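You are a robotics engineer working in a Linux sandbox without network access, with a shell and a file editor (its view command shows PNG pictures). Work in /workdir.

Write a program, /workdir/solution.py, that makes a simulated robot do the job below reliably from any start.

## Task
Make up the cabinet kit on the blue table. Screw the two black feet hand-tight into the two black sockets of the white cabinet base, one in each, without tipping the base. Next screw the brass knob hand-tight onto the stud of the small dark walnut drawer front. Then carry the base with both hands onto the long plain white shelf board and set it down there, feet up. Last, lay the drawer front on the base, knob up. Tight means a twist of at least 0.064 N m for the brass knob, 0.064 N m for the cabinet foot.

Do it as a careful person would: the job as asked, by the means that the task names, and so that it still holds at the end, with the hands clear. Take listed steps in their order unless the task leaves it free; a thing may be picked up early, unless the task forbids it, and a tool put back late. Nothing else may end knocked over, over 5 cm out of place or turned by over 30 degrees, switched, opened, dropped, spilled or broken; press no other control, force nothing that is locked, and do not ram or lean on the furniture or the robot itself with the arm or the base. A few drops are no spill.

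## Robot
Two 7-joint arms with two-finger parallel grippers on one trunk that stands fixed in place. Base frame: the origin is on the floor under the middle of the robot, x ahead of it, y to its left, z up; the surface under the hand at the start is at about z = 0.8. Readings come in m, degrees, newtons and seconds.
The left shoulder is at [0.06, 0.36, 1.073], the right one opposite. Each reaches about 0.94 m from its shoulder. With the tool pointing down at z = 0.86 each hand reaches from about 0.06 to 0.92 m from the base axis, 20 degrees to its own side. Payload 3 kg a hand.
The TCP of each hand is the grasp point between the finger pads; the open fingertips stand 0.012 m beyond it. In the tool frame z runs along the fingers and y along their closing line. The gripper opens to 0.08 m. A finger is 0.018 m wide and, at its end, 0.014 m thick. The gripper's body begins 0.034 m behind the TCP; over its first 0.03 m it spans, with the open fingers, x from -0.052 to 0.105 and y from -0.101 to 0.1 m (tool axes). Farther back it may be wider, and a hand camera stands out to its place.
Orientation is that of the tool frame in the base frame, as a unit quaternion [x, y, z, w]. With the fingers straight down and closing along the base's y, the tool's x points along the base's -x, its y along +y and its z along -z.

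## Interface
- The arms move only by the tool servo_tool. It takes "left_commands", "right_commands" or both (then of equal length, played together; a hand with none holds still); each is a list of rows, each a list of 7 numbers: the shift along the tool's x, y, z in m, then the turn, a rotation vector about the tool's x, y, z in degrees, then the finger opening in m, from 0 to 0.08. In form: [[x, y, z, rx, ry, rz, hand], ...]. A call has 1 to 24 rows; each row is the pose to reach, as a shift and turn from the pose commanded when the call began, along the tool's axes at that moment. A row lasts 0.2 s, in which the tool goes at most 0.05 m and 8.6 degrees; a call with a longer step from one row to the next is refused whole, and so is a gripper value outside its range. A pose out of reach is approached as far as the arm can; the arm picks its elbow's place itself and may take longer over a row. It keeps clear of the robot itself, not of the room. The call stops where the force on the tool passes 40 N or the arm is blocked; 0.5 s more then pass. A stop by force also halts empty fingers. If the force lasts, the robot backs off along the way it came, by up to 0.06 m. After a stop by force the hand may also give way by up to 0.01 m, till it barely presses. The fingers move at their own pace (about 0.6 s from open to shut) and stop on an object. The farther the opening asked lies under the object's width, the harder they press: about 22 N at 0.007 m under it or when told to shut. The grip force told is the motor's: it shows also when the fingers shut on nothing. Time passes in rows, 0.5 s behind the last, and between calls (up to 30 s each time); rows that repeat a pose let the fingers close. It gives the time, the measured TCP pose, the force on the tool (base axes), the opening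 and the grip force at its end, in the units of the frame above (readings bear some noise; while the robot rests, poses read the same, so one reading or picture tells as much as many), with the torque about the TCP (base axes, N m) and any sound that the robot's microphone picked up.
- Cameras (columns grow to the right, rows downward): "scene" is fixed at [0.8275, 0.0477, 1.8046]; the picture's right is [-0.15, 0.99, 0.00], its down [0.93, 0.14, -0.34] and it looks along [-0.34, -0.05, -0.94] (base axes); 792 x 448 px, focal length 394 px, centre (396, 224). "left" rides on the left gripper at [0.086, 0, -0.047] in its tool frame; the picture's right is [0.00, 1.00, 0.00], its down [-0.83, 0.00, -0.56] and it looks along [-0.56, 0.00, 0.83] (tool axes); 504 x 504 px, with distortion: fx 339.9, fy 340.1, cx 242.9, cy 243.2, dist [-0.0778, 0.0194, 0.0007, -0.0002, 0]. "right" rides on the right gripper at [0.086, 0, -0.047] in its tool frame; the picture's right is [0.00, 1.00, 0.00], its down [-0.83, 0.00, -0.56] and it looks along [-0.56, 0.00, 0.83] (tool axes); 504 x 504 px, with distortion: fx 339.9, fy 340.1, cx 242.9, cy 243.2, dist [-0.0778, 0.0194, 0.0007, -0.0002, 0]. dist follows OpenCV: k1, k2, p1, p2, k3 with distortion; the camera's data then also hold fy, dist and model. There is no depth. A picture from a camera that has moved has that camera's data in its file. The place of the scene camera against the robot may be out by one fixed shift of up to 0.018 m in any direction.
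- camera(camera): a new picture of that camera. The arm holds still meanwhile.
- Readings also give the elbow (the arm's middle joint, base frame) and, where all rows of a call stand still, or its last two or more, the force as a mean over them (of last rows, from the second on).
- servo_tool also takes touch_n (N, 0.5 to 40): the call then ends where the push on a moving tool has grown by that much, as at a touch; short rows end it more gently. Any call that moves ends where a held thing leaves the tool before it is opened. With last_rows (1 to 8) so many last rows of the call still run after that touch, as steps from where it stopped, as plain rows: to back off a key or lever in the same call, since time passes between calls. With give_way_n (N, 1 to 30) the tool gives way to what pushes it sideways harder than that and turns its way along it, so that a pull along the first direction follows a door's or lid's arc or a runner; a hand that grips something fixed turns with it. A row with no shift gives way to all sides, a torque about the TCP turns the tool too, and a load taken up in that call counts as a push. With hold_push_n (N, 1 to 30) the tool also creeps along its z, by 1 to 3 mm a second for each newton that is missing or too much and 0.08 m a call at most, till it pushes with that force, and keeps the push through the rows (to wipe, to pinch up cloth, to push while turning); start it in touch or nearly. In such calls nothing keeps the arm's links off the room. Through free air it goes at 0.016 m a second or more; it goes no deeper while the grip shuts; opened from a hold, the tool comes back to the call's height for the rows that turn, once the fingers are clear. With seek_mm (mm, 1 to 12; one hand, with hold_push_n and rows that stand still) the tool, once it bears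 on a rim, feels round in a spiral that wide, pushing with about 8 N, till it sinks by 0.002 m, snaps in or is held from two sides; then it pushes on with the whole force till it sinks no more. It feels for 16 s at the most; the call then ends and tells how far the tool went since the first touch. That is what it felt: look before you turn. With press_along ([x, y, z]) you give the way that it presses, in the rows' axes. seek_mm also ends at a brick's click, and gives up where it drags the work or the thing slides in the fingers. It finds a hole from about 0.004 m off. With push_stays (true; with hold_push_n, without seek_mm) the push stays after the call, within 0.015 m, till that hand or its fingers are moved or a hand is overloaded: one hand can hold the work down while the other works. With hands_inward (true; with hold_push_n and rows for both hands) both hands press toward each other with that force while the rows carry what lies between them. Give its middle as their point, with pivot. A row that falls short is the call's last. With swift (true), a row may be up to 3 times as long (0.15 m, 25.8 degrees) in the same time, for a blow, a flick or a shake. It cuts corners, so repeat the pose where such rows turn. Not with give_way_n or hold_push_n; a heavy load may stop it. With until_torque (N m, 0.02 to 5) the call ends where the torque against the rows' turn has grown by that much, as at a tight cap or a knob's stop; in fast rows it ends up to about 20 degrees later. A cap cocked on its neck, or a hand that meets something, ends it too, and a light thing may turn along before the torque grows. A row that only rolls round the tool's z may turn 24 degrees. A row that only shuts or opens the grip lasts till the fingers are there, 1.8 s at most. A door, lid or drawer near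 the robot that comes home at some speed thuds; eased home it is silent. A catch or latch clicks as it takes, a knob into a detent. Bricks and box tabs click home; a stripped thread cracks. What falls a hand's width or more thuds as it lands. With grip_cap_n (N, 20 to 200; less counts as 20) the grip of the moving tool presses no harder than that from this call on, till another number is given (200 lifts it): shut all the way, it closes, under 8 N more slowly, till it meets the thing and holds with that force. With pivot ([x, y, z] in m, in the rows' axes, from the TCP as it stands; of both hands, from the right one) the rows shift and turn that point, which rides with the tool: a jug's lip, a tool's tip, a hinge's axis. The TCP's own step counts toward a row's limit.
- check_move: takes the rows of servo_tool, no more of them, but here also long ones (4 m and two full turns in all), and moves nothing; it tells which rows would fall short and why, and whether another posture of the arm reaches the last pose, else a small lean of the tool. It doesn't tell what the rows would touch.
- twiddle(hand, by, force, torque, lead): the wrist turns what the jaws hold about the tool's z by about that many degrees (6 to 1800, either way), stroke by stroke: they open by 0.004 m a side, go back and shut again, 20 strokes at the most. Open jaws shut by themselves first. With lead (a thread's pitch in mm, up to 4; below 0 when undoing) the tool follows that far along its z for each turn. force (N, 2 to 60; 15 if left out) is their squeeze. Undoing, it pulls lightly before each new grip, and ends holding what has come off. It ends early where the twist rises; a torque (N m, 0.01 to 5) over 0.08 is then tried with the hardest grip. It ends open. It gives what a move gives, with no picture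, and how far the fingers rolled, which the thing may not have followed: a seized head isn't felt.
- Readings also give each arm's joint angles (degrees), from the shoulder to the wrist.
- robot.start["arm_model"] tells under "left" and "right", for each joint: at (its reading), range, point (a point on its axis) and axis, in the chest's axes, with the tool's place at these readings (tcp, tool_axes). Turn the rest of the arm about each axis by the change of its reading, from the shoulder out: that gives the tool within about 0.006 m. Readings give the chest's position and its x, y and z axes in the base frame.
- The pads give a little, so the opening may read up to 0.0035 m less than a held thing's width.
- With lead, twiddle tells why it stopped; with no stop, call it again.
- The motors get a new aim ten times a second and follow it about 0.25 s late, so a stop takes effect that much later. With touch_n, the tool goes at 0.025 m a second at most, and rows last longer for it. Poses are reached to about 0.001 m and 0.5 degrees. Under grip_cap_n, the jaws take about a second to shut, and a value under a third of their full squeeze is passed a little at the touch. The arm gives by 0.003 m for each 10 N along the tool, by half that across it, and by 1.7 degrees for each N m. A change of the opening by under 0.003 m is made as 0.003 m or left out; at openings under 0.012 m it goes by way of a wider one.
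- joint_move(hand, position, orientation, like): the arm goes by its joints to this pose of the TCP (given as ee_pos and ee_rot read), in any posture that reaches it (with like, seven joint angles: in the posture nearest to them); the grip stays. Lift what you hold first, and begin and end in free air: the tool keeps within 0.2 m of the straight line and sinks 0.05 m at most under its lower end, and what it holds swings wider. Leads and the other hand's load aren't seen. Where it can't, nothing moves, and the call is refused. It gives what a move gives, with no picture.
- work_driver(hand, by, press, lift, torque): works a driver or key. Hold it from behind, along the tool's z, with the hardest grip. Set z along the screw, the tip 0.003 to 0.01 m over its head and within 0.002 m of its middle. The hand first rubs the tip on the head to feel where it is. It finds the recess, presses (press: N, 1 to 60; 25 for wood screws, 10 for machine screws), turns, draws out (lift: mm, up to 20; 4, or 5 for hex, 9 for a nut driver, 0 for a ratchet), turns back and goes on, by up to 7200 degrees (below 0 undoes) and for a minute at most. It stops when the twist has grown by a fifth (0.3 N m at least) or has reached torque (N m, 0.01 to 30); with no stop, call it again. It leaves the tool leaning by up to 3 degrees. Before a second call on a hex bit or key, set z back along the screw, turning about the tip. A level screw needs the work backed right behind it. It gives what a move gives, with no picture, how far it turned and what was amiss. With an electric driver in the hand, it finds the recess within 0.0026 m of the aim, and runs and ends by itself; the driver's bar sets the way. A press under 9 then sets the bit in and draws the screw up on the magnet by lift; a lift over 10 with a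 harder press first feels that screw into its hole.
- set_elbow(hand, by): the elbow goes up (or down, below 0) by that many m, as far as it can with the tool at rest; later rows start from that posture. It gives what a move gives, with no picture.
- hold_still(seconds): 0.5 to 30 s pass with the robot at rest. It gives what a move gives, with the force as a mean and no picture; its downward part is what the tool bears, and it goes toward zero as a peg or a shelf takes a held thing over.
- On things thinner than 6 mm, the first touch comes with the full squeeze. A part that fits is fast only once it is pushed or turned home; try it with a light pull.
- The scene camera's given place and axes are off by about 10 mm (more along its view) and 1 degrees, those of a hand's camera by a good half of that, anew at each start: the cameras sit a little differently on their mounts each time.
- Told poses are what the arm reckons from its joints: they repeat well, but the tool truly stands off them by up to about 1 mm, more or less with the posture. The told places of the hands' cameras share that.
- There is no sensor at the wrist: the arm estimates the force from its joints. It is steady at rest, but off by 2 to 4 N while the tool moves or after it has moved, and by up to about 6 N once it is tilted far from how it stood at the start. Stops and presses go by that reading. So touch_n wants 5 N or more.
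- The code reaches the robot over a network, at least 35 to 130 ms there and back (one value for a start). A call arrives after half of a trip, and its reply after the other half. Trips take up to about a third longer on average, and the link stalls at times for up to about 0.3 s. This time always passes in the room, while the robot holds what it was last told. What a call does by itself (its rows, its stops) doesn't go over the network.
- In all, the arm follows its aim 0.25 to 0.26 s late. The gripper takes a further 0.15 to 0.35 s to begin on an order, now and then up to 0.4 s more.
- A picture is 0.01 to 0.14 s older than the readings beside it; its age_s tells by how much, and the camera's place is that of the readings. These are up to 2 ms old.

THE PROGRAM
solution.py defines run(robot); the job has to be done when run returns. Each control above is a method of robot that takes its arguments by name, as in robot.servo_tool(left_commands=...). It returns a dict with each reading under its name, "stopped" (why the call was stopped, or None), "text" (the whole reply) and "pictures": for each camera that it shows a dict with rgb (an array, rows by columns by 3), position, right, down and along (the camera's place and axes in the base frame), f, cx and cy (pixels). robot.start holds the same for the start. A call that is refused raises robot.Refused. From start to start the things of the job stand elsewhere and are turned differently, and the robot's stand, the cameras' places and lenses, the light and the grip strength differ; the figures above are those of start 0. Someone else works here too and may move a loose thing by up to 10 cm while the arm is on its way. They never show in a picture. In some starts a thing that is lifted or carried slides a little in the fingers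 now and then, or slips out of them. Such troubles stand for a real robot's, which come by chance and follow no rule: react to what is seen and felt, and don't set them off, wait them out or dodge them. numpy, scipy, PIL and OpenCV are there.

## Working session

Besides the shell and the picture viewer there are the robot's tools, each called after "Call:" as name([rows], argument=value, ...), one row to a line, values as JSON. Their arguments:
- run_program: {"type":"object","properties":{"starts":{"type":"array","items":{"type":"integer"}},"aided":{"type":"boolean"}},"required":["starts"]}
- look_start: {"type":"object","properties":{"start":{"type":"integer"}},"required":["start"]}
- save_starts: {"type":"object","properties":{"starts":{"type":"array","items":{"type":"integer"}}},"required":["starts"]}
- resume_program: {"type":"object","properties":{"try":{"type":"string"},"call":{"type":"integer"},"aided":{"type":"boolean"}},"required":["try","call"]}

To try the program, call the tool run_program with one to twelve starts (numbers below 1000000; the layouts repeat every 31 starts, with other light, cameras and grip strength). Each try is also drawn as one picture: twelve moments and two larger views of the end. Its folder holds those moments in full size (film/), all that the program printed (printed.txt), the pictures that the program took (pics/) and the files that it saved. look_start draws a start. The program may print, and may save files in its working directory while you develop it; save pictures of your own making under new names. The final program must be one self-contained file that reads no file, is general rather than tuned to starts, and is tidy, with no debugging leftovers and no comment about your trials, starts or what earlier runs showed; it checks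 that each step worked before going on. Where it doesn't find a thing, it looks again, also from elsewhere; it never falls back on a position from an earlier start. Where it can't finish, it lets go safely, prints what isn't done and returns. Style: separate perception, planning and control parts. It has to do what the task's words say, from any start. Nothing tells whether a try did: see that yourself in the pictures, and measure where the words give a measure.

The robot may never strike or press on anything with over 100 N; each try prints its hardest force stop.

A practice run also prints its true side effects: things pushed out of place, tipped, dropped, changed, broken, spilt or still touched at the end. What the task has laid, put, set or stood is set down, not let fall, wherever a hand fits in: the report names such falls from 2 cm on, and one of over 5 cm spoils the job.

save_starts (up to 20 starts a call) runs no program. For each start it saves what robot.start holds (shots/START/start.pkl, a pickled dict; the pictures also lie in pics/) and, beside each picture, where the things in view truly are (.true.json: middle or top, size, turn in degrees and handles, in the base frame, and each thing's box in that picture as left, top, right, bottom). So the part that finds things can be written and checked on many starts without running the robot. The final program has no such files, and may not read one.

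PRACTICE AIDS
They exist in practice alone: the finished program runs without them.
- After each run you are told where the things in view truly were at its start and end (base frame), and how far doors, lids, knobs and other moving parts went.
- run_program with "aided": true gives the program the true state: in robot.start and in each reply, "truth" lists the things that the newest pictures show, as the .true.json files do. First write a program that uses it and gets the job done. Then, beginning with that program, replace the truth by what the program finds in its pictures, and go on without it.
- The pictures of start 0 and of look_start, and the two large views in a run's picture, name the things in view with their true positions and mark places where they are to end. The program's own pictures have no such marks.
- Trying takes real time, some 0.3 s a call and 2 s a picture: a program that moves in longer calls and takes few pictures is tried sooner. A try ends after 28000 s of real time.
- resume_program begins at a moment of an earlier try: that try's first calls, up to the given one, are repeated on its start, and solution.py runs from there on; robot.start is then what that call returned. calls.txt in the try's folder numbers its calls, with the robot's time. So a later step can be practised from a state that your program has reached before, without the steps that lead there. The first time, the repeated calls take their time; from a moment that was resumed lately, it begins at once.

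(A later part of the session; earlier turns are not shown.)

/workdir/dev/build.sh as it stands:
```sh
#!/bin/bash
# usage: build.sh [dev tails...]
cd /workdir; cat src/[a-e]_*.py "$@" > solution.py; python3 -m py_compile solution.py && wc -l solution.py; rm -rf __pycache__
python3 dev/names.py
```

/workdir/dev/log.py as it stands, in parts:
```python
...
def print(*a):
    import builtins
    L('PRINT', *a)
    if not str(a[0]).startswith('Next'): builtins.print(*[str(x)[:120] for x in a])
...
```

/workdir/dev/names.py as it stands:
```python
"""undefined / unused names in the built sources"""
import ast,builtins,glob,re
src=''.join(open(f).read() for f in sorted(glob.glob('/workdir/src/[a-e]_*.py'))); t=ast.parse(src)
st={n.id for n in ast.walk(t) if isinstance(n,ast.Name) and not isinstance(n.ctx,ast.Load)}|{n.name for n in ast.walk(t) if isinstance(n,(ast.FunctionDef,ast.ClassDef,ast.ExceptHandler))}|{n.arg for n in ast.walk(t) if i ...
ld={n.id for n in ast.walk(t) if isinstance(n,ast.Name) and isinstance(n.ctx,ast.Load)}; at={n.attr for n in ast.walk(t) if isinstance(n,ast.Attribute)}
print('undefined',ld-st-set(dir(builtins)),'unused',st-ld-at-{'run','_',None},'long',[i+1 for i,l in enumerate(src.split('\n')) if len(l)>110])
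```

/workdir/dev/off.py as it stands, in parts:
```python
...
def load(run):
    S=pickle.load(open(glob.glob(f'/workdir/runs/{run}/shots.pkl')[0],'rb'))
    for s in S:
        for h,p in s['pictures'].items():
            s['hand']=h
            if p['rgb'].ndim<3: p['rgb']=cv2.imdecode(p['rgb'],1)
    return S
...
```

Call:
run_program(starts=[8,25,2,14,19,30,5,11], aided=true)

```text
start 8: the program ran to its end; ended at 633 s after 239 calls; force stops 0; side effects: cabinet foot tipped; picture: runs/055_start8/film.png
truly, at the start (base frame, m): upturned cabinet base middle [0.7, -0.1, 0.815], turned -180.0 degrees; walnut drawer front middle [0.772, 0.14, 0.809], turned -173.0 degrees; white cabinet shelf middle [0.35, -0.1, 0.808], turned 90.0 degrees; cabinet foot middle [0.63, -0.3, 0.839], turned 90.0 degrees; brass knob middle [0.65, 0.1, 0.814], turned 90.0 degrees; cabinet foot middle [0.78, -0.3, 0.839], turned 90.0 degrees; meter power button middle [0.62, 0.315, 0.836], slid to -0.0 (shut 0.0, open 0.003); moisture meter middle [0.591, 0.315, 0.814], turned 90.0 degrees; nail batten middle [0.34, 0.32, 0.819], turned 92.0 degrees; driver direction slider middle [0.511, 0.466, 0.853], slid to 0.01 (shut 0.0, open 0.02)
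truly, at the end (base frame, m): upturned cabinet base middle [0.7, -0.1, 0.815], turned -180.0 degrees; walnut drawer front middle [0.772, 0.14, 0.809], turned -173.0 degrees; white cabinet shelf middle [0.35, -0.1, 0.808], turned 90.0 degrees; driver direction slider middle [0.511, 0.466, 0.853], slid to 0.01 (shut 0.0, open 0.02); cordless driver middle [0.53, 0.487, 0.83], turned 90.0 degrees; second nail middle [0.338, 0.38, 0.854], slid to 0.0 (shut 0.0, open 0.02); driver trigger middle [0.52, 0.505, 0.83], slid to -0.0 (shut 0.0, open 0.008); moisture meter middle [0.591, 0.315, 0.814], turned 90.0 degrees; meter power button middle [0.62, 0.315, 0.836], slid to -0.0 (shut 0.0, open 0.003); nail batten middle [0.34, 0.32, 0.819], turned 92.0 degrees; first nail middle [0.342, 0.26, 0.854], slid to 0.0 (shut 0.0, open 0.02); cordless driver battery middle [0.638, 0.47, 0.83], turned 90.0 degrees; driver chuck middle [0.475, 0.578, 0.83], turned to -0.0 degrees (shut 0.0, open 360.0); rubber mallet middle [0.255, 0.51, 0.829], turned -90.0 degrees; brass knob middle [0.65, 0.1, 0.814], turned 90.0 degrees; hammer middle [0.38, 0.62, 0.816], turned 90.0 degrees
truly, parts that move: meter power button slides from 0 (shut) to 3 (open) mm: -0 at the start, -0 to -0 on the way, -0 at the end; driver direction slider slides from 0 (shut) to 20 (open) mm: 10 at the start, 10 to 10 on the way, 10 at the end; first nail slides from 0 (shut) to 20 (open) mm: 0 at the start, 0 to 0 on the way, 0 at the end; second nail slides from 0 (shut) to 20 (open) mm: 0 at the start, 0 to 0 on the way, 0 at the end; driver trigger slides from 0 (shut) to 8 (open) mm: -0 at the start, -0 to -0 on the way, -0 at the end; driver chuck turns from 0 (shut) to 360 (open) degrees: -0 at the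 start, -0 to -0 on the way, -0 at the end; tape cover turns from 0 (shut) to 100 (open) degrees: -0 at the start, -0 to -0 on the way, -0 at the end; third castor fork turns from 0 (shut) to 360 (open) degrees: 0 at the start, 0 to 0 on the way, 0 at the end
Setback: the foot is not where it lay
Setback: not found: foot
Setback: not found: foot
Setback: not found: foot
Setback: not found: foot
Setback: not found: foot
Setback: not found: foot
Setback: the foot is not where it lay
Setback: not found: foot
Setback: not found: foot
Setback: the foot is not where it lay
Setback: a hand fell short of its goal
Setback: a hand fell short of its goal
Setback: a hand fell short of its goal
Setback: a hand fell short of its goal
Setback: a hand fell short of its goal
Setback: a hand fell short of its goal
Setback: a hand fell short of its goal
Setback: a hand fell short of its goal
Setback: a hand fell short of its goal
Setback: a hand fell short of its goal
Setback: a hand fell short of its goal
Setback: a hand fell short of its goal
Setback: a hand fell short of its goal
Setback: a hand fell short of its goal
Setback: a hand fell short of its goal
Setback: a hand fell short of its goal
Setback: a hand fell short of its goal
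Setback: a hand fell short of its goal
Setback: a hand fell short of its goal
Setback: a hand fell short of its goal
Setback: a hand fell short of its goal
Setback: a hand fell short of its goal
Not done: screw in a foot of the base; screw in a foot of the base.

start 25: the program ran to its end; ended at 1839 s after 622 calls; force stops 0; side effects: cabinet foot tipped; picture: runs/055_start25/film.png
truly, at the start (base frame, m): upturned cabinet base middle [0.75, -0.05, 0.815], turned -180.0 degrees; walnut drawer front middle [0.789, 0.259, 0.809], turned 101.0 degrees; white cabinet shelf middle [0.387, -0.068, 0.808], turned 99.0 degrees; brass knob middle [0.7, 0.15, 0.814], turned 90.0 degrees; meter power button middle [0.67, 0.365, 0.836], slid to -0.0 (shut 0.0, open 0.003); cabinet foot middle [0.68, -0.25, 0.839], turned 90.0 degrees; moisture meter middle [0.641, 0.365, 0.814], turned 90.0 degrees; nail batten middle [0.39, 0.37, 0.819], turned 92.0 degrees; driver direction slider middle [0.561, 0.516, 0.853], slid to 0.01 (shut 0.0, open 0.02); cabinet foot middle [0.83, -0.25, 0.839], turned 90.0 degrees; cordless driver battery middle [0.688, 0.52, 0.83], turned 90.0 degrees; cordless driver middle [0.58, 0.537, 0.83], turned 90.0 degrees; driver trigger middle [0.57, 0.555, 0.83], slid to -0.0 (shut 0.0, open 0.008)
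truly, at the end (base frame, m): upturned cabinet base middle [0.75, -0.05, 0.815], turned -180.0 degrees; walnut drawer front middle [0.789, 0.259, 0.809], turned 101.0 degrees; white cabinet shelf middle [0.387, -0.068, 0.808], turned 99.0 degrees; driver direction slider middle [0.561, 0.516, 0.853], slid to 0.01 (shut 0.0, open 0.02); first nail middle [0.392, 0.31, 0.854], slid to 0.0 (shut 0.0, open 0.02); nail batten middle [0.39, 0.37, 0.819], turned 92.0 degrees; cordless driver middle [0.58, 0.537, 0.83], turned 90.0 degrees; meter power button middle [0.67, 0.365, 0.836], slid to -0.0 (shut 0.0, open 0.003); driver trigger middle [0.57, 0.555, 0.83], slid to -0.0 (shut 0.0, open 0.008); moisture meter middle [0.641, 0.365, 0.814], turned 90.0 degrees; rubber mallet middle [0.305, 0.56, 0.829], turned -90.0 degrees; cordless driver battery middle [0.688, 0.52, 0.83], turned 90.0 degrees; driver chuck middle [0.525, 0.628, 0.83], turned to -0.0 degrees (shut 0.0, open 360.0); fence lock lever middle [0.563, -0.765, 0.852], turned to -0.0 degrees (shut 0.0, open 70.0); brass knob middle [0.7, 0.15, 0.814], turned 90.0 degrees; table fence middle [0.585, -0.761, 0.82], slid to 0.0 (shut 0.0, open 0.42)
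truly, parts that move: meter power button slides from 0 (shut) to 3 (open) mm: -0 at the start, -0 to -0 on the way, -0 at the end; driver direction slider slides from 0 (shut) to 20 (open) mm: 10 at the start, 10 to 10 on the way, 10 at the end; driver trigger slides from 0 (shut) to 8 (open) mm: -0 at the start, -0 to -0 on the way, -0 at the end; first nail slides from 0 (shut) to 20 (open) mm: 0 at the start, 0 to 0 on the way, 0 at the end; second nail slides from 0 (shut) to 20 (open) mm: 0 at the start, 0 to 0 on the way, 0 at the end; driver chuck turns from 0 (shut) to 360 (open) degrees: -0 at the start, -0 to -0 on the way, -0 at the end; third castor fork turns from 0 (shut) to 360 (open) degrees: 0 at the start, 0 to 0 on the way, 0 at the end; printer power button slides from 0 (shut) to 3 (open) mm: -0 at the start, -0 to -0 on the way, -0 at the end
Setback: not found: foot
Setback: not found: foot
Setback: not found: foot
Setback: not found: foot
Setback: not found: foot
Setback: not found: foot
Setback: not found: foot
Setback: the foot is not where it lay
Setback: not found: foot
Setback: not found: foot
Setback: not found: foot
Setback: not found: foot
Setback: not found: foot
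Setback: not found: foot
Setback: not found: foot
Setback: not found: foot
Setback: not found: foot
Setback: not found: foot
Setback: the foot is not where it lay
Setback: not found: foot
Setback: the foot is not where it lay
Setback: not found: foot
Setback: not found: foot
Setback: not found: foot
Setback: not found: foot
Setback: not found: foot
Setback: not found: foot
Setback: not found: foot
Setback: not found: foot
Setback: not found: foot
Setback: not found: foot
Setback: not found: foot
Setback: not found: foot
Not done: screw in a foot of the base; screw in a foot of the base.

start 2: the program ran to its end; ended at 997 s after 477 calls; force stops 0; side effects: none; picture: runs/055_start2/film.png
truly, at the start (base frame, m): upturned cabinet base middle [0.741, 0.007, 0.815], turned -3.0 degrees; walnut drawer front middle [0.858, 0.284, 0.809], turned 29.0 degrees; white cabinet shelf middle [0.379, -0.123, 0.808], turned 81.0 degrees; cabinet foot middle [0.68, -0.2, 0.839], turned 90.0 degrees; cabinet foot middle [0.83, -0.2, 0.839], turned 90.0 degrees; brass knob middle [0.7, 0.2, 0.814], turned 90.0 degrees; meter power button middle [0.67, 0.415, 0.836], slid to -0.0 (shut 0.0, open 0.003); moisture meter middle [0.641, 0.415, 0.814], turned 90.0 degrees; nail batten middle [0.39, 0.42, 0.819], turned 92.0 degrees; driver direction slider middle [0.561, 0.566, 0.853], slid to 0.01 (shut 0.0, open 0.02); fence lock lever middle [0.563, -0.715, 0.852], turned to -0.0 degrees (shut 0.0, open 70.0); cordless driver middle [0.58, 0.587, 0.83], turned 90.0 degrees; table fence middle [0.585, -0.711, 0.82], slid to 0.0 (shut 0.0, open 0.42)
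truly, at the end (base frame, m): upturned cabinet base middle [0.714, -0.022, 0.815], turned -103.0 degrees; walnut drawer front middle [0.858, 0.284, 0.809], turned 29.0 degrees; white cabinet shelf middle [0.379, -0.123, 0.808], turned 81.0 degrees; first nail middle [0.392, 0.36, 0.854], slid to 0.0 (shut 0.0, open 0.02); nail batten middle [0.39, 0.42, 0.819], turned 92.0 degrees; driver direction slider middle [0.561, 0.566, 0.853], slid to 0.01 (shut 0.0, open 0.02); meter power button middle [0.67, 0.415, 0.836], slid to -0.0 (shut 0.0, open 0.003); moisture meter middle [0.641, 0.415, 0.814], turned 90.0 degrees; cordless driver middle [0.58, 0.587, 0.83], turned 90.0 degrees; driver trigger middle [0.57, 0.605, 0.83], slid to -0.0 (shut 0.0, open 0.008); rubber mallet middle [0.305, 0.61, 0.829], turned -90.0 degrees; cordless driver battery middle [0.688, 0.57, 0.83], turned 90.0 degrees; fence lock lever middle [0.563, -0.715, 0.852], turned to -0.0 degrees (shut 0.0, open 70.0); driver chuck middle [0.525, 0.678, 0.83], turned to -0.0 degrees (shut 0.0, open 360.0); brass knob middle [0.7, 0.2, 0.814], turned 90.0 degrees; table fence middle [0.585, -0.711, 0.82], slid to 0.0 (shut 0.0, open 0.42)
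truly, parts that move: meter power button slides from 0 (shut) to 3 (open) mm: -0 at the start, -0 to -0 on the way, -0 at the end; driver direction slider slides from 0 (shut) to 20 (open) mm: 10 at the start, 10 to 10 on the way, 10 at the end; fence lock lever turns from 0 (shut) to 70 (open) degrees: -0 at the start, -0 to -0 on the way, -0 at the end; table fence slides from 0 (shut) to 420 (open) mm: 0 at the start, 0 to 0 on the way, 0 at the end; first nail slides from 0 (shut) to 20 (open) mm: 0 at the start, 0 to 0 on the way, 0 at the end; driver trigger slides from 0 (shut) to 8 (open) mm: -0 at the start, -0 to -0 on the way, -0 at the end; driver chuck turns from 0 (shut) to 360 (open) degrees: -0 at the start, -0 to -0 on the way, -0 at the end; third castor fork turns from 0 (shut) to 360 (open) degrees: 0 at the start, 0 to 0 on the way, 0 at the end
Setback: stopped in row 8 (right hand): the held thing left the tool; the commanded pose is now the measured one
The job is done.

start 14: the program ran to its end; ended at 1705 s after 676 calls; force stops 0; side effects: none; picture: runs/055_start14/film.png
truly, at the start (base frame, m): upturned cabinet base middle [0.75, 0.0, 0.815], turned -180.0 degrees; walnut drawer front middle [0.792, 0.281, 0.809], turned -175.0 degrees; white cabinet shelf middle [0.4, 0.0, 0.808], turned 90.0 degrees; cabinet foot middle [0.68, -0.2, 0.839], turned 90.0 degrees; first nail middle [0.392, 0.36, 0.854], slid to 0.0 (shut 0.0, open 0.02); brass knob middle [0.7, 0.2, 0.814], turned 90.0 degrees; cabinet foot middle [0.83, -0.2, 0.839], turned 90.0 degrees; nail batten middle [0.39, 0.42, 0.819], turned 92.0 degrees; meter power button middle [0.67, 0.415, 0.836], slid to -0.0 (shut 0.0, open 0.003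); moisture meter middle [0.641, 0.415, 0.814], turned 90.0 degrees; driver direction slider middle [0.561, 0.566, 0.853], slid to 0.01 (shut 0.0, open 0.02); rubber mallet middle [0.305, 0.61, 0.829], turned -90.0 degrees; cordless driver middle [0.58, 0.587, 0.83], turned 90.0 degrees
truly, at the end (base frame, m): upturned cabinet base middle [0.698, -0.014, 0.815], turned 89.0 degrees; walnut drawer front middle [0.792, 0.281, 0.809], turned -175.0 degrees; white cabinet shelf middle [0.4, 0.0, 0.808], turned 90.0 degrees; first nail middle [0.392, 0.36, 0.854], slid to 0.0 (shut 0.0, open 0.02); nail batten middle [0.39, 0.42, 0.819], turned 92.0 degrees; driver direction slider middle [0.561, 0.566, 0.853], slid to 0.01 (shut 0.0, open 0.02); meter power button middle [0.67, 0.415, 0.836], slid to -0.0 (shut 0.0, open 0.003); moisture meter middle [0.641, 0.415, 0.814], turned 90.0 degrees; cordless driver middle [0.58, 0.587, 0.83], turned 90.0 degrees; driver trigger middle [0.57, 0.605, 0.83], slid to -0.0 (shut 0.0, open 0.008); cabinet foot middle [0.665, -0.247, 0.839], turned 99.0 degrees; cordless driver battery middle [0.688, 0.57, 0.83], turned 90.0 degrees; fence lock lever middle [0.563, -0.715, 0.852], turned to -0.0 degrees (shut 0.0, open 70.0); driver chuck middle [0.525, 0.678, 0.83], turned to -0.0 degrees (shut 0.0, open 360.0); table fence middle [0.585, -0.711, 0.82], slid to 0.0 (shut 0.0, open 0.42); brass knob middle [0.7, 0.2, 0.814], turned 90.0 degrees
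truly, parts that move: first nail slides from 0 (shut) to 20 (open) mm: 0 at the start, 0 to 0 on the way, 0 at the end; meter power button slides from 0 (shut) to 3 (open) mm: -0 at the start, -0 to -0 on the way, -0 at the end; driver direction slider slides from 0 (shut) to 20 (open) mm: 10 at the start, 10 to 10 on the way, 10 at the end; driver trigger slides from 0 (shut) to 8 (open) mm: -0 at the start, -0 to -0 on the way, -0 at the end; driver chuck turns from 0 (shut) to 360 (open) degrees: -0 at the start, -0 to -0 on the way, -0 at the end; third castor fork turns from 0 (shut) to 360 (open) degrees: 0 at the start, 0 to 0 on the way, 0 at the end; fence lock lever turns from 0 (shut) to 70 (open) degrees: -0 at the start, -0 to -0 on the way, -0 at the end; table fence slides from 0 (shut) to 420 (open) mm: 0 at the start, 0 to 0 on the way, 0 at the end
Setback: not found: foot
Setback: not found: foot
Setback: not found: foot
Setback: not found: foot
Setback: not found: foot
Setback: not found: foot
Setback: not found: foot
Setback: not found: foot
Setback: not found: foot
Setback: not found: foot
Setback: not found: foot
Setback: not found: foot
Setback: not found: foot
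Setback: not found: foot
Setback: not found: foot
Setback: not found: foot
Setback: not found: foot
Setback: not found: foot
Setback: not found: foot
Setback: not found: foot
Setback: not found: foot
Not done: screw in a foot of the base.

start 19: the program ran to its end; ended at 1725 s after 606 calls; force stops 0; side effects: cabinet foot tipped; picture: runs/055_start19/film.png
truly, at the start (base frame, m): upturned cabinet base middle [0.7, 0.0, 0.815], turned 180.0 degrees; walnut drawer front middle [0.789, 0.306, 0.809], turned -101.0 degrees; white cabinet shelf middle [0.35, 0.0, 0.808], turned 90.0 degrees; meter power button middle [0.62, 0.415, 0.836], slid to -0.0 (shut 0.0, open 0.003); brass knob middle [0.65, 0.2, 0.814], turned 90.0 degrees; moisture meter middle [0.591, 0.415, 0.814], turned 90.0 degrees; cabinet foot middle [0.63, -0.2, 0.839], turned 90.0 degrees; driver direction slider middle [0.511, 0.566, 0.853], slid to 0.01 (shut 0.0, open 0.02); cordless driver battery middle [0.638, 0.57, 0.83], turned 90.0 degrees; cabinet foot middle [0.78, -0.2, 0.839], turned 90.0 degrees; cordless driver middle [0.53, 0.587, 0.83], turned 90.0 degrees; nail batten middle [0.34, 0.42, 0.819], turned 92.0 degrees; driver trigger middle [0.52, 0.605, 0.83], slid to -0.0 (shut 0.0, open 0.008)
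truly, at the end (base frame, m): upturned cabinet base middle [0.7, 0.0, 0.815], turned 180.0 degrees; walnut drawer front middle [0.789, 0.306, 0.809], turned -101.0 degrees; white cabinet shelf middle [0.35, 0.0, 0.808], turned 90.0 degrees; meter power button middle [0.62, 0.415, 0.836], slid to -0.0 (shut 0.0, open 0.003); first nail middle [0.342, 0.36, 0.854], slid to 0.0 (shut 0.0, open 0.02); driver direction slider middle [0.511, 0.566, 0.853], slid to 0.01 (shut 0.0, open 0.02); moisture meter middle [0.591, 0.415, 0.814], turned 90.0 degrees; nail batten middle [0.34, 0.42, 0.819], turned 92.0 degrees; cordless driver middle [0.53, 0.587, 0.83], turned 90.0 degrees; driver trigger middle [0.52, 0.605, 0.83], slid to -0.0 (shut 0.0, open 0.008); cordless driver battery middle [0.638, 0.57, 0.83], turned 90.0 degrees; fence lock lever middle [0.512, -0.715, 0.852], turned to -0.0 degrees (shut 0.0, open 70.0); brass knob middle [0.65, 0.2, 0.814], turned 90.0 degrees; driver chuck middle [0.475, 0.678, 0.83], turned to -0.0 degrees (shut 0.0, open 360.0); table fence middle [0.535, -0.711, 0.82], slid to 0.0 (shut 0.0, open 0.42); cabinet foot middle [0.78, -0.2, 0.839], turned 90.0 degrees
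truly, parts that move: meter power button slides from 0 (shut) to 3 (open) mm: -0 at the start, -0 to -0 on the way, -0 at the end; driver direction slider slides from 0 (shut) to 20 (open) mm: 10 at the start, 10 to 10 on the way, 10 at the end; driver trigger slides from 0 (shut) to 8 (open) mm: -0 at the start, -0 to -0 on the way, -0 at the end; first nail slides from 0 (shut) to 20 (open) mm: 0 at the start, 0 to 0 on the way, 0 at the end; driver chuck turns from 0 (shut) to 360 (open) degrees: -0 at the start, -0 to -0 on the way, -0 at the end; third castor fork turns from 0 (shut) to 360 (open) degrees: 0 at the start, 0 to 0 on the way, 0 at the end; fence lock lever turns from 0 (shut) to 70 (open) degrees: -0 at the start, -0 to -0 on the way, -0 at the end; table fence slides from 0 (shut) to 420 (open) mm: 0 at the start, 0 to 0 on the way, 0 at the end
Setback: there is no way to take the foot
Setback: there is no way to take the foot
Setback: there is no way to take the foot
Setback: there is no way to take the foot
Setback: there is no way to take the foot
Setback: there is no way to take the foot
Setback: there is no way to take the foot
Setback: there is no way to take the foot
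Setback: there is no way to take the foot
Setback: there is no way to take the foot
Setback: there is no way to take the foot
Setback: there is no way to take the foot
Setback: there is no way to take the foot
Setback: there is no way to take the foot
Setback: there is no way to take the foot
Setback: there is no way to take the foot
Setback: there is no way to take the foot
Setback: there is no way to take the foot
Setback: there is no way to take the foot
Setback: there is no way to take the foot
Setback: there is no way to take the foot
Setback: there is no way to take the foot
Setback: there is no way to take the foot
Setback: there is no way to take the foot
Setback: there is no way to take the foot
Setback: there is no way to take the foot
Setback: there is no way to take the foot
Setback: there is no way to take the foot
Setback: there is no way to take the foot
Setback: there is no way to take the foot
Setback: there is no way to take the foot
Setback: there is no way to take the foot
Setback: there is no way to take the foot
Not done: screw in a foot of the base; screw in a foot of the base.

start 30: the program ran to its end; ended at 1583 s after 623 calls; force stops 0; side effects: cabinet foot tipped; picture: runs/055_start30/film.png
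truly, at the start (base frame, m): upturned cabinet base middle [0.75, 0.0, 0.815], turned -180.0 degrees; walnut drawer front middle [0.802, 0.317, 0.809], turned 111.0 degrees; white cabinet shelf middle [0.372, -0.127, 0.808], turned -83.0 degrees; meter power button middle [0.67, 0.415, 0.836], slid to -0.0 (shut 0.0, open 0.003); cabinet foot middle [0.68, -0.2, 0.839], turned 90.0 degrees; moisture meter middle [0.641, 0.415, 0.814], turned 90.0 degrees; brass knob middle [0.7, 0.2, 0.814], turned 90.0 degrees; driver direction slider middle [0.561, 0.566, 0.853], slid to 0.01 (shut 0.0, open 0.02); nail batten middle [0.39, 0.42, 0.819], turned 92.0 degrees; cordless driver battery middle [0.688, 0.57, 0.83], turned 90.0 degrees; cordless driver middle [0.58, 0.587, 0.83], turned 90.0 degrees; cabinet foot middle [0.83, -0.2, 0.839], turned 90.0 degrees; driver trigger middle [0.57, 0.605, 0.83], slid to -0.0 (shut 0.0, open 0.008); driver chuck middle [0.525, 0.678, 0.83], turned to -0.0 degrees (shut 0.0, open 360.0); rubber mallet middle [0.305, 0.61, 0.829], turned -90.0 degrees
truly, at the end (base frame, m): upturned cabinet base middle [0.75, 0.0, 0.815], turned -180.0 degrees; walnut drawer front middle [0.802, 0.317, 0.809], turned 111.0 degrees; white cabinet shelf middle [0.372, -0.127, 0.808], turned -83.0 degrees; first nail middle [0.392, 0.36, 0.854], slid to 0.0 (shut 0.0, open 0.02); nail batten middle [0.39, 0.42, 0.819], turned 92.0 degrees; driver direction slider middle [0.561, 0.566, 0.853], slid to 0.01 (shut 0.0, open 0.02); meter power button middle [0.67, 0.415, 0.836], slid to -0.0 (shut 0.0, open 0.003); moisture meter middle [0.641, 0.415, 0.814], turned 90.0 degrees; cordless driver middle [0.58, 0.587, 0.83], turned 90.0 degrees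; driver trigger middle [0.57, 0.605, 0.83], slid to -0.0 (shut 0.0, open 0.008); rubber mallet middle [0.305, 0.61, 0.829], turned -90.0 degrees; cordless driver battery middle [0.688, 0.57, 0.83], turned 90.0 degrees; fence lock lever middle [0.563, -0.715, 0.852], turned to -0.0 degrees (shut 0.0, open 70.0); driver chuck middle [0.525, 0.678, 0.83], turned to -0.0 degrees (shut 0.0, open 360.0); table fence middle [0.585, -0.711, 0.82], slid to 0.0 (shut 0.0, open 0.42); brass knob middle [0.7, 0.2, 0.814], turned 90.0 degrees
truly, parts that move: meter power button slides from 0 (shut) to 3 (open) mm: -0 at the start, -0 to -0 on the way, -0 at the end; driver direction slider slides from 0 (shut) to 20 (open) mm: 10 at the start, 10 to 10 on the way, 10 at the end; driver trigger slides from 0 (shut) to 8 (open) mm: -0 at the start, -0 to -0 on the way, -0 at the end; driver chuck turns from 0 (shut) to 360 (open) degrees: -0 at the start, -0 to -0 on the way, -0 at the end; first nail slides from 0 (shut) to 20 (open) mm: 0 at the start, 0 to 0 on the way, 0 at the end; fence lock lever turns from 0 (shut) to 70 (open) degrees: -0 at the start, -0 to -0 on the way, -0 at the end; table fence slides from 0 (shut) to 420 (open) mm: 0 at the start, 0 to 0 on the way, 0 at the end; third castor fork turns from 0 (shut) to 360 (open) degrees: 0 at the start, 0 to 0 on the way, 0 at the end
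Setback: a hand met something on its way
Setback: not found: foot
Setback: not found: foot
Setback: not found: foot
Setback: not found: foot
Setback: not found: foot
Setback: not found: foot
Setback: not found: foot
Setback: not found: foot
Setback: not found: foot
Setback: not found: foot
Setback: not found: foot
Setback: not found: foot
Setback: not found: foot
Setback: not found: foot
Setback: not found: foot
Setback: not found: foot
Setback: not found: foot
Setback: not found: foot
Setback: not found: foot
Setback: not found: foot
Setback: not found: foot
Setback: not found: foot
Setback: not found: foot
Setback: not found: foot
Setback: not found: foot
Setback: not found: foot
Setback: not found: foot
Not done: screw in a foot of the base; screw in a foot of the base.

start 5: the program ran to its end; ended at 1554 s after 632 calls; force stops 0; side effects: cabinet foot tipped; cabinet foot on the floor; picture: runs/055_start5/film.png
truly, at the start (base frame, m): upturned cabinet base middle [0.75, -0.05, 0.815], turned 180.0 degrees; walnut drawer front middle [0.867, 0.232, 0.809], turned 177.0 degrees; white cabinet shelf middle [0.394, -0.112, 0.808], turned 83.0 degrees; brass knob middle [0.7, 0.15, 0.814], turned 90.0 degrees; meter power button middle [0.67, 0.365, 0.836], slid to -0.0 (shut 0.0, open 0.003); cabinet foot middle [0.68, -0.25, 0.839], turned 90.0 degrees; moisture meter middle [0.641, 0.365, 0.814], turned 90.0 degrees; nail batten middle [0.39, 0.37, 0.819], turned 92.0 degrees; cabinet foot middle [0.83, -0.25, 0.839], turned 90.0 degrees; cordless driver middle [0.58, 0.537, 0.83], turned 90.0 degrees; rubber mallet middle [0.305, 0.56, 0.829], turned -90.0 degrees
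truly, at the end (base frame, m): upturned cabinet base middle [0.75, -0.05, 0.815], turned -180.0 degrees; walnut drawer front middle [0.867, 0.232, 0.809], turned 177.0 degrees; white cabinet shelf middle [0.394, -0.112, 0.808], turned 83.0 degrees; first nail middle [0.392, 0.31, 0.854], slid to 0.0 (shut 0.0, open 0.02); nail batten middle [0.39, 0.37, 0.819], turned 92.0 degrees; cordless driver middle [0.58, 0.537, 0.83], turned 90.0 degrees; meter power button middle [0.67, 0.365, 0.836], slid to -0.0 (shut 0.0, open 0.003); moisture meter middle [0.641, 0.365, 0.814], turned 90.0 degrees; rubber mallet middle [0.305, 0.56, 0.829], turned -90.0 degrees; brass knob middle [0.7, 0.15, 0.814], turned 90.0 degrees; table fence middle [0.585, -0.761, 0.82], slid to 0.0 (shut 0.0, open 0.42); cabinet foot middle [0.83, -0.25, 0.839], turned 90.0 degrees
truly, parts that move: meter power button slides from 0 (shut) to 3 (open) mm: -0 at the start, -0 to -0 on the way, -0 at the end; first nail slides from 0 (shut) to 20 (open) mm: 0 at the start, 0 to 0 on the way, 0 at the end; second nail slides from 0 (shut) to 20 (open) mm: 0 at the start, 0 to 0 on the way, 0 at the end; third castor fork turns from 0 (shut) to 360 (open) degrees: 0 at the start, 0 to 0 on the way, 0 at the end; third castor wheel turns from 0 (shut) to 360 (open) degrees: -0 at the start, -0 to -0 on the way, -0 at the end; driver direction slider slides from 0 (shut) to 20 (open) mm: 10 at the start, 10 to 10 on the way, 10 at the end; driver trigger slides from 0 (shut) to 8 (open) mm: -0 at the start, -0 to -0 on the way, -0 at the end; driver chuck turns from 0 (shut) to 360 (open) degrees: -0 at the start, -0 to -0 on the way, -0 at the end
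Setback: not found: foot
Setback: not found: foot
Setback: not found: foot
Setback: not found: foot
Setback: not found: foot
Setback: not found: foot
Setback: not found: foot
Setback: not found: foot
Setback: not found: foot
Setback: not found: foot
Setback: not found: foot
Setback: not found: foot
Setback: not found: foot
Setback: not found: foot
Setback: not found: foot
Setback: not found: foot
Setback: not found: foot
Setback: not found: foot
Setback: not found: foot
Setback: not found: foot
Setback: not found: foot
Setback: not found: foot
Setback: not found: foot
Setback: not found: foot
Setback: not found: foot
Setback: not found: foot
Setback: not found: foot
Not done: screw in a foot of the base; screw in a foot of the base.

start 11: the program ran to its end; ended at 1685 s after 615 calls; force stops 0; side effects: cabinet foot tipped; picture: runs/055_start11/film.png
truly, at the start (base frame, m): upturned cabinet base middle [0.75, -0.05, 0.815], turned -180.0 degrees; walnut drawer front middle [0.836, 0.238, 0.809], turned -136.0 degrees; white cabinet shelf middle [0.384, -0.156, 0.808], turned 87.0 degrees; cabinet foot middle [0.68, -0.25, 0.839], turned 90.0 degrees; brass knob middle [0.7, 0.15, 0.814], turned 90.0 degrees; nail batten middle [0.39, 0.37, 0.819], turned 92.0 degrees; meter power button middle [0.67, 0.365, 0.836], slid to -0.0 (shut 0.0, open 0.003); moisture meter middle [0.641, 0.365, 0.814], turned 90.0 degrees; cabinet foot middle [0.83, -0.25, 0.839], turned 90.0 degrees; cordless driver middle [0.58, 0.537, 0.83], turned 90.0 degrees; rubber mallet middle [0.305, 0.56, 0.829], turned -90.0 degrees
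truly, at the end (base frame, m): upturned cabinet base middle [0.75, -0.05, 0.815], turned -180.0 degrees; walnut drawer front middle [0.836, 0.238, 0.809], turned -136.0 degrees; white cabinet shelf middle [0.384, -0.156, 0.808], turned 87.0 degrees; first nail middle [0.392, 0.31, 0.854], slid to 0.0 (shut 0.0, open 0.02); nail batten middle [0.39, 0.37, 0.819], turned 92.0 degrees; cordless driver middle [0.58, 0.537, 0.83], turned 90.0 degrees; meter power button middle [0.67, 0.365, 0.836], slid to -0.0 (shut 0.0, open 0.003); moisture meter middle [0.641, 0.365, 0.814], turned 90.0 degrees; rubber mallet middle [0.305, 0.56, 0.829], turned -90.0 degrees; brass knob middle [0.7, 0.15, 0.814], turned 90.0 degrees; cabinet foot middle [0.782, -0.267, 0.822], turned -147.0 degrees; table fence middle [0.585, -0.761, 0.82], slid to 0.0 (shut 0.0, open 0.42); cabinet foot middle [0.831, -0.249, 0.839], turned 90.0 degrees
truly, parts that move: meter power button slides from 0 (shut) to 3 (open) mm: -0 at the start, -0 to -0 on the way, -0 at the end; first nail slides from 0 (shut) to 20 (open) mm: 0 at the start, 0 to 0 on the way, 0 at the end; second nail slides from 0 (shut) to 20 (open) mm: 0 at the start, 0 to 0 on the way, 0 at the end; third castor fork turns from 0 (shut) to 360 (open) degrees: 0 at the start, 0 to 0 on the way, 0 at the end; third castor wheel turns from 0 (shut) to 360 (open) degrees: -0 at the start, -0 to -0 on the way, -0 at the end; driver direction slider slides from 0 (shut) to 20 (open) mm: 10 at the start, 10 to 10 on the way, 10 at the end; driver trigger slides from 0 (shut) to 8 (open) mm: -0 at the start, -0 to -0 on the way, -0 at the end; driver chuck turns from 0 (shut) to 360 (open) degrees: -0 at the start, -0 to -0 on the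 way, -0 at the end
Setback: there is no way to take the foot
Setback: there is no way to take the foot
Setback: there is no way to take the foot
Setback: there is no way to take the foot
Setback: there is no way to take the foot
Setback: there is no way to take the foot
Setback: there is no way to take the foot
Setback: there is no way to take the foot
Setback: there is no way to take the foot
Setback: there is no way to take the foot
Setback: there is no way to take the foot
Setback: there is no way to take the foot
Setback: there is no way to take the foot
Setback: there is no way to take the foot
Setback: there is no way to take the foot
Setback: there is no way to take the foot
Setback: there is no way to take the foot
Setback: there is no way to take the foot
Setback: there is no way to take the foot
Setback: there is no way to take the foot
Setback: there is no way to take the foot
Setback: there is no way to take the foot
Setback: there is no way to take the foot
Setback: there is no way to take the foot
Setback: there is no way to take the foot
Setback: there is no way to take the foot
Setback: there is no way to take the foot
Setback: there is no way to take the foot
Setback: there is no way to take the foot
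Setback: there is no way to take the foot
Setback: there is no way to take the foot
Setback: there is no way to take the foot
Setback: there is no way to take the foot
Not done: screw in a foot of the base; screw in a foot of the base.
```

```bash
cd /workdir && dev/build.sh; for s in 8 25 14 19 30 5 11 2; do echo "== $s"; grep -E 'truth foot|TEST DROP|^stand_up|Setback' runs/055_start$s/log.txt | grep -v 'SETBACK in' | sed 's/ *truth foot //; s/PRINT Setback: //; s/the foot is //' | uniq | head -48 | cut -c1-42 | tr '\n' ';' | cut -c1-1300; echo; done
```

```text
1909 solution.py
undefined set() unused {'__matmul__', '__init__', '__post_init__'} long [746]
== 8
[0.63, -0.3, 0.839] 90.0 0;[0.78, -0.3, 0.839] 90.0 0;[0.63, -0.299, 0.85] 90.0 0;[0.567, -0.147, 0.885] 113.0 27;[0.592, -0.122, 0.846] 125.0 69;TEST DROP;stand_up foot;not where it lay;not found: foot;stand_up foot;not where it lay;not found: foot;stand_up foot;not where it lay;a hand fell short of its goal;

== 25
[0.68, -0.25, 0.839] 90.0 0;[0.83, -0.25, 0.839] 90.0 0;[0.68, -0.249, 0.839] 90.0 0;[0.68, -0.249, 0.85] 90.0 0;[0.612, -0.117, 0.884] 110.0 27;[0.63, -0.089, 0.846] 130.0 69;TEST DROP;not found: foot;stand_up foot;not where it lay;not found: foot;stand_up foot;not where it lay;not found: foot;stand_up foot;not where it lay;not found: foot;

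== 14
[0.68, -0.2, 0.839] 90.0 0;[0.83, -0.2, 0.839] 90.0 0;[0.68, -0.2, 0.85] 90.0 0;[0.658, -0.046, 0.902] 108.0 18;[0.668, -0.021, 0.848] 142.0 71;[0.669, -0.025, 0.846] 139.0 69;TEST DROP;not found: foot;stand_up foot;[0.677, -0.185, 0.851] 89.0 5;[0.677, -0.186, 0.84] 89.0 5;[0.676, -0.19, 0.839] 89.0 0;[0.676, -0.19, 0.851] 89.0 0;[0.65, -0.042, 0.883] 103.0 26;[0.617, -0.041, 0.834] 82.0 94;[0.618, -0.043, 0.833] 83.0 90;TEST DROP;stand_up foot;[0.618, -0.043, 0.833] 84.0 90;[0.652, -0.188, 0.853] 55.0 0;[0.653, -0.189, 0.839] 55.0 1;[0.653, -0.189, 0.839] 55.0 0;[0.653, -0.189, 0.85] 55.0 0;[0.631, -0.032, 0.906] 67.0 25;[0.633, -0.039, 0.858] 72.0 4;[0.631, -0.04, 0.857] 71.0 0;TEST DROP;[0.63, -0.039, 0.868] 71.0 0;[0.617, -0.044, 0.907] 75.0 17;[0.591, -0.05, 0.857] 76.0 23;[0.556, -0.047, 0.83] 87.0 65;TEST DROP;stand_up foot;[0.557, -0.047, 0.83] 89.0 65;[0.652, -0.188, 0.851] 40.0 1;[0.653, -0.188, 0.839] 40.0 1;[0.653, -0.187, 0.839] 40.0 0;[0.652, -0.187, 0.839] 39.0 0;[0.652, -0.187, 0.85] 39.0 0;[0.648, -0.146, 0.867] 43.0 0;[0.64, -0.092, 0.867] 47.0 1;[0.634, -0.037, 0.881] 52.0 0;[0.632, -0.025, 0.88] 54.0 0;[0.633, -0.023, 0.882] 54.0 0;[0.632, -0.023, 0.881] 54.0 0;[0.661, 0.0, 0.882] 53.0 0;[0.66, 0.001, 0.873] 53.0 0;[0.659, -0.002, 0.872] -90.0 0;

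== 19
[0.63, -0.2, 0.839] 90.0 0;[0.78, -0.2, 0.839] 90.0 0;[0.63, -0.199, 0.85] 90.0 0;[0.582, -0.016, 0.909] 106.0 23;[0.587, -0.114, 0.832] -27.0 95;[0.739, -0.134, 0.822] -118.0 79;TEST DROP;stand_up foot;there is no way to take the foot;stand_up foot;there is no way to take the foot;stand_up foot;there is no way to take the foot;stand_up foot;there is no way to take the foot;stand_up foot;there is no way to take the foot;stand_up foot;there is no way to take the foot;stand_up foot;there is no way to take the foot;stand_up foot;there is no way to take the foot;stand_up foot;there is no way to take the foot;stand_up foot;there is no way to take the foot;stand_up foot;there is no way to take the foot;stand_up foot;there is no way to take the foot;stand_up foot;there is no way to take the foot;stand_up foot;there is no way to take the foot;stand_up foot;there is no way to take the foot;stand_up foot;there is no way to take the foot;stand_up foot;there is no way to take the foot;stand_up foot;there is no way to take the foot;stand_up foot;there is no way to take the foot;stand_up foot;there is no way to take the foot;stand_up foot;

== 30
[0.68, -0.2, 0.839] 90.0 0;[0.83, -0.2, 0.839] 90.0 0;[0.68, -0.2, 0.839] 90.0 1;[0.68, -0.2, 0.85] 90.0 1;[0.619, -0.001, 0.903] 110.0 28;[0.576, 0.021, 0.824] 166.0 82;[0.555, 0.031, 0.822] 168.0 79;TEST DROP;stand_up foot;[0.555, 0.031, 0.822] 167.0 79;[0.557, 0.075, 0.853] -117.0 1;[0.557, 0.076, 0.839] -117.0 1;[0.557, 0.077, 0.839] -117.0 0;[0.558, 0.076, 0.839] -118.0 1;[0.558, 0.076, 0.85] -118.0 1;[0.631, -0.04, 0.895] -131.0 26;[0.592, -0.171, 0.841] 121.0 177;[0.579, -0.18, 0.839] 97.0 180;TEST DROP;stand_up foot;[0.578, -0.181, 0.839] 97.0 180;a hand met something on its way;stand_up foot;[0.579, -0.181, 0.839] 97.0 180;[0.665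, -0.188, 0.845] 80.0 105;[0.666, -0.188, 0.837] 80.0 105;[0.656, -0.19, 0.822] 97.0 79;stand_up foot;[0.655, -0.191, 0.822] 96.0 79;[0.63, -0.187, 0.85] 126.0 2;[0.63, -0.187, 0.84] 126.0 2;[0.629, -0.186, 0.839] 126.0 0;[0.629, -0.187, 0.839] 126.0 1;[0.629, -0.187, 0.85] 126.0 1;[0.665, -0.027, 0.884] 139.0 27;[0.61, -0.115, 0.825] -103.0 84;[0.739, -0.249, 0.822] 173.0 79;TEST DROP;[0.832, -0.198, 0.839] 90.0 0;[0.809, -0.217, 0.822] 12.0 79;not found: foot;

== 5
[0.68, -0.25, 0.839] 90.0 0;[0.83, -0.25, 0.839] 90.0 0;[0.68, -0.25, 0.85] 90.0 0;[0.679, -0.25, 0.85] 90.0 0;[0.64, -0.082, 0.893] 110.0 25;[0.637, -0.029, 0.845] 2.0 89;[0.639, -0.03, 0.845] 0.0 89;TEST DROP;stand_up foot;[0.639, -0.031, 0.846] 0.0 89;[0.627, -0.237, 0.852] 35.0 1;[0.627, -0.236, 0.839] 36.0 1;[0.627, -0.236, 0.839] 36.0 0;[0.626, -0.235, 0.839] 35.0 1;[0.626, -0.236, 0.85] 35.0 1;[0.654, -0.107, 0.9] 48.0 23;[0.653, -0.076, 0.846] 24.0 69;TEST DROP;not found: foot;stand_up foot;[0.654, -0.076, 0.846] 22.0 69;[0.655, -0.233, 0.851] 12.0 9;[0.655, -0.233, 0.841] 12.0 9;[0.65, -0.238, 0.839] 13.0 0;[0.65, -0.237, 0.839] 13.0 1;[0.65, -0.237, 0.849] 13.0 1;[0.645, -0.064, 0.886] 28.0 21;[0.611, -0.08, 0.834] 102.0 94;[0.611, -0.08, 0.834] 100.0 94;TEST DROP;stand_up foot;[0.612, -0.079, 0.834] 98.0 94;[0.65, -0.23, 0.853] -40.0 6;[0.651, -0.237, 0.853] -41.0 2;[0.651, -0.236, 0.839] -41.0 2;[0.651, -0.237, 0.839] -41.0 0;[0.65, -0.236, 0.839] -41.0 1;[0.65, -0.236, 0.85] -41.0 1;[0.675, -0.075, 0.891] -26.0 16;[0.727, -0.228, 0.845] 97.0 124;[0.934, -0.369, 0.822] -160.0 79;TEST DROP;not found: foot;

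== 11
[0.68, -0.25, 0.839] 90.0 0;[0.83, -0.25, 0.839] 90.0 0;[0.68, -0.249, 0.839] 90.0 0;[0.68, -0.249, 0.85] 90.0 0;[0.655, -0.061, 0.896] 106.0 18;[0.633, -0.066, 0.846] 49.0 81;[0.581, -0.235, 0.822] -54.0 79;TEST DROP;[0.782, -0.267, 0.822] -147.0 79;[0.831, -0.249, 0.839] 90.0 0;stand_up foot;there is no way to take the foot;stand_up foot;there is no way to take the foot;stand_up foot;there is no way to take the foot;stand_up foot;there is no way to take the foot;stand_up foot;there is no way to take the foot;stand_up foot;there is no way to take the foot;stand_up foot;there is no way to take the foot;stand_up foot;there is no way to take the foot;stand_up foot;there is no way to take the foot;stand_up foot;there is no way to take the foot;stand_up foot;there is no way to take the foot;stand_up foot;there is no way to take the foot;stand_up foot;there is no way to take the foot;stand_up foot;there is no way to take the foot;stand_up foot;there is no way to take the foot;stand_up foot;there is no way to take the foot;stand_up foot;there is no way to take the foot;stand_up foot;there is no way to take the foot;stand_up foot;there is no way to take the foot;

== 2
[0.68, -0.2, 0.839] 90.0 0;[0.83, -0.2, 0.839] 90.0 0;[0.68, -0.199, 0.839] 90.0 1;[0.68, -0.2, 0.85] 90.0 1;[0.612, -0.009, 0.884] 109.0 17;[0.603, -0.017, 0.857] 107.0 0;TEST DROP;[0.603, -0.017, 0.868] 107.0 0;[0.628, -0.025, 0.898] 107.0 26;[0.621, -0.08, 0.833] 147.0 91;[0.621, -0.083, 0.833] -160.0 99;TEST DROP;stand_up foot;[0.622, -0.083, 0.833] -160.0 99;[0.65, -0.19, 0.853] 79.0 4;[0.65, -0.19, 0.84] 79.0 5;[0.65, -0.187, 0.839] 80.0 0;[0.65, -0.187, 0.85] 80.0 0;[0.648, -0.145, 0.839] 86.0 0;stopped in row 8 (right hand): the held th;[0.651, -0.198, 0.839] 81.0 0;[0.651, -0.199, 0.839] 81.0 0;[0.651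, -0.199, 0.851] 81.0 0;[0.648, -0.028, 0.905] 95.0 30;[0.686, -0.039, 0.84] 81.0 79;TEST DROP;stand_up foot;[0.683, -0.208, 0.832] 61.0 79;[0.683, -0.208, 0.822] 61.0 79;[0.686, -0.204, 0.822] 61.0 79;stand_up foot;[0.686, -0.204, 0.822] 60.0 79;[0.651, -0.188, 0.851] 87.0 2;[0.651, -0.187, 0.839] 87.0 2;[0.649, -0.187, 0.839] 87.0 0;[0.649, -0.186, 0.839] 87.0 0;[0.649, -0.187, 0.85] 87.0 0;[0.649, -0.187, 0.851] 87.0 0;[0.644, -0.15, 0.851] 90.0 0;[0.636, -0.099, 0.868] 95.0 1;[0.63, -0.05, 0.88] 100.0 0;[0.63, -0.049, 0.88] 100.0 0;[0.625, -0.012, 0.88] 102.0 0;[0.624, -0.012, 0.88] 102.0 0;[0.624, -0.012, 0.882] 103.0 0;[0.652, 0.013, 0.882] 102.0 0;[0.652, 0.013, 0.873
```

```bash
cd /workdir && n=$(grep -n 'fell short' runs/055_start8/log.txt | head -1 | cut -d: -f1); sed -n "$((n-14)),$((n+8))p" runs/055_start8/log.txt | sed 's/ F \[[^]]*\] Tz [-0-9.]*//g' | cut -c1-200; echo ....; n=$(grep -n 'not found' runs/055_start14/log.txt | sed -n 2p | cut -d: -f1); sed -n "1,$((n))p" runs/055_start14/log.txt | grep -E 'truth|scene|PRINT' | tail -12 | cut -c1-260; python3 - <<'EOF'
import pickle
S=pickle.load(open('/workdir/runs/055_start8/shots.pkl','rb'))
for s in S[-3:]+S[:2]:
    h=list(s['pictures'])[0]; print(h,s[h+'_joint angles'])
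st=pickle.load(open('/workdir/shots/0/start.pkl','rb')); print(st['arm_model']['left']['range'],st['arm_model']['right']['range'])
EOF
```

```text
stand_up foot
take right foot
  [213] t 608.5 17  l [0.4993, 0.4, 1.08] roll 40/23 lean 0.4 w 0.0799  
  [214] t 612.5 19  r [0.4786, 0.3578, 0.9758] roll -10/28 lean 39.5 w 0.0799  
  [215] t 613.8 3  r [0.4748, 0.382, 0.8881] roll -11/29 lean 38.6 w 0.0799  
  [216] shot 136 right
    fallen foot 0.0 [29.1 12.7 -3.3]
SETBACK in take the foot is not where it lay
SETBACK in stand_up the foot is not where it lay
SETBACK in fit_part the foot is not where it lay
PRINT Setback: the foot is not where it lay
let_go
survey
  [217] t 615.0 23  r [0.4748, 0.382, 0.9434] roll -11/26 lean 38.6 w 0.0799  
SETBACK in survey a hand fell short of its goal
PRINT Setback: a hand fell short of its goal
let_go
survey
  [218] t 615.8 22  r [0.4748, 0.3821, 0.9432] roll -11/26 lean 38.6 w 0.0799  
SETBACK in survey a hand fell short of its goal
PRINT Setback: a hand fell short of its goal
let_go
survey
....
      truth knob [0.7, 0.2, 0.814] 90.0 0
      truth foot [0.83, -0.2, 0.839] 90.0 0
  scene [] 7.3 s | shelf [0.3999 0.0002 0.8   ] 90.1 tilt 0.0 | base [0.7501 0.0008 0.8   ] 179.9 tilt 0.0 | drawer front [0.7907 0.2816 0.8   ] 5.0 tilt 0.0 | foot [ 0.6798 -0.1997  0.8   ] tilt 0 like 0.87 | foot [ 0.8297 -0.1996  0.8   ] tilt 0 like 0.85 | 
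PRINT Next: screw in a foot of the base.
      truth foot [0.68, -0.2, 0.85] 90.0 0
      truth foot [0.658, -0.046, 0.902] 108.0 18
      truth foot [0.668, -0.021, 0.848] 142.0 71
      truth foot [0.669, -0.025, 0.846] 139.0 69
PRINT Setback: TEST DROP
  scene ['foot'] 8.7 s | shelf [0.3998 0.0003 0.8   ] 90.1 tilt 0.0 | base [0.7502 0.0007 0.8   ] -179.9 tilt 0.0 | drawer front [0.7906 0.2818 0.8   ] 5.0 tilt 0.0 | foot [ 0.8297 -0.1994  0.8   ] tilt 0 like 0.85 | knob [0.6998 0.2005 0.8   ] tilt 0 like 0.9
  scene ['foot'] 34.4 s | shelf [0.3999 0.0002 0.8   ] 90.1 tilt 0.0 | base [0.7503 0.0007 0.8   ] -179.9 tilt 0.0 | drawer front [0.7907 0.2813 0.8   ] 4.8 tilt 0.0 | foot [ 0.8299 -0.1995  0.8   ] tilt 0 like 0.88 | knob [0.6998 0.2005 0.8   ] tilt 0 like 0.
PRINT Setback: not found: foot
left [-26.8, -26.1, 45.3, 130.1, 8.8, 70.2, -88.2]
right [-38.4, -33.4, 49.9, 132.1, 16.2, 71.2, -98.8]
right [-97.3, -64.9, 140.0, 64.7, 82.7, 43.9, -74.0]
left [17.3, 6.0, -2.1, 87.3, 9.9, 119.1, 17.3]
right [6.3, 4.1, 5.4, 89.7, 7.4, 119.2, 13.6]
[[-164.0, 164.0], [-99.0, 99.0], [-164.0, 164.0], [6.0, 174.0], [-164.0, 164.0], [-33.0, 179.0], [-209.0, 119.0]] [[-164.0, 164.0], [-99.0, 99.0], [-164.0, 164.0], [6.0, 174.0], [-164.0, 164.0], [-33.0, 179.0], [-209.0, 119.0]]
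```

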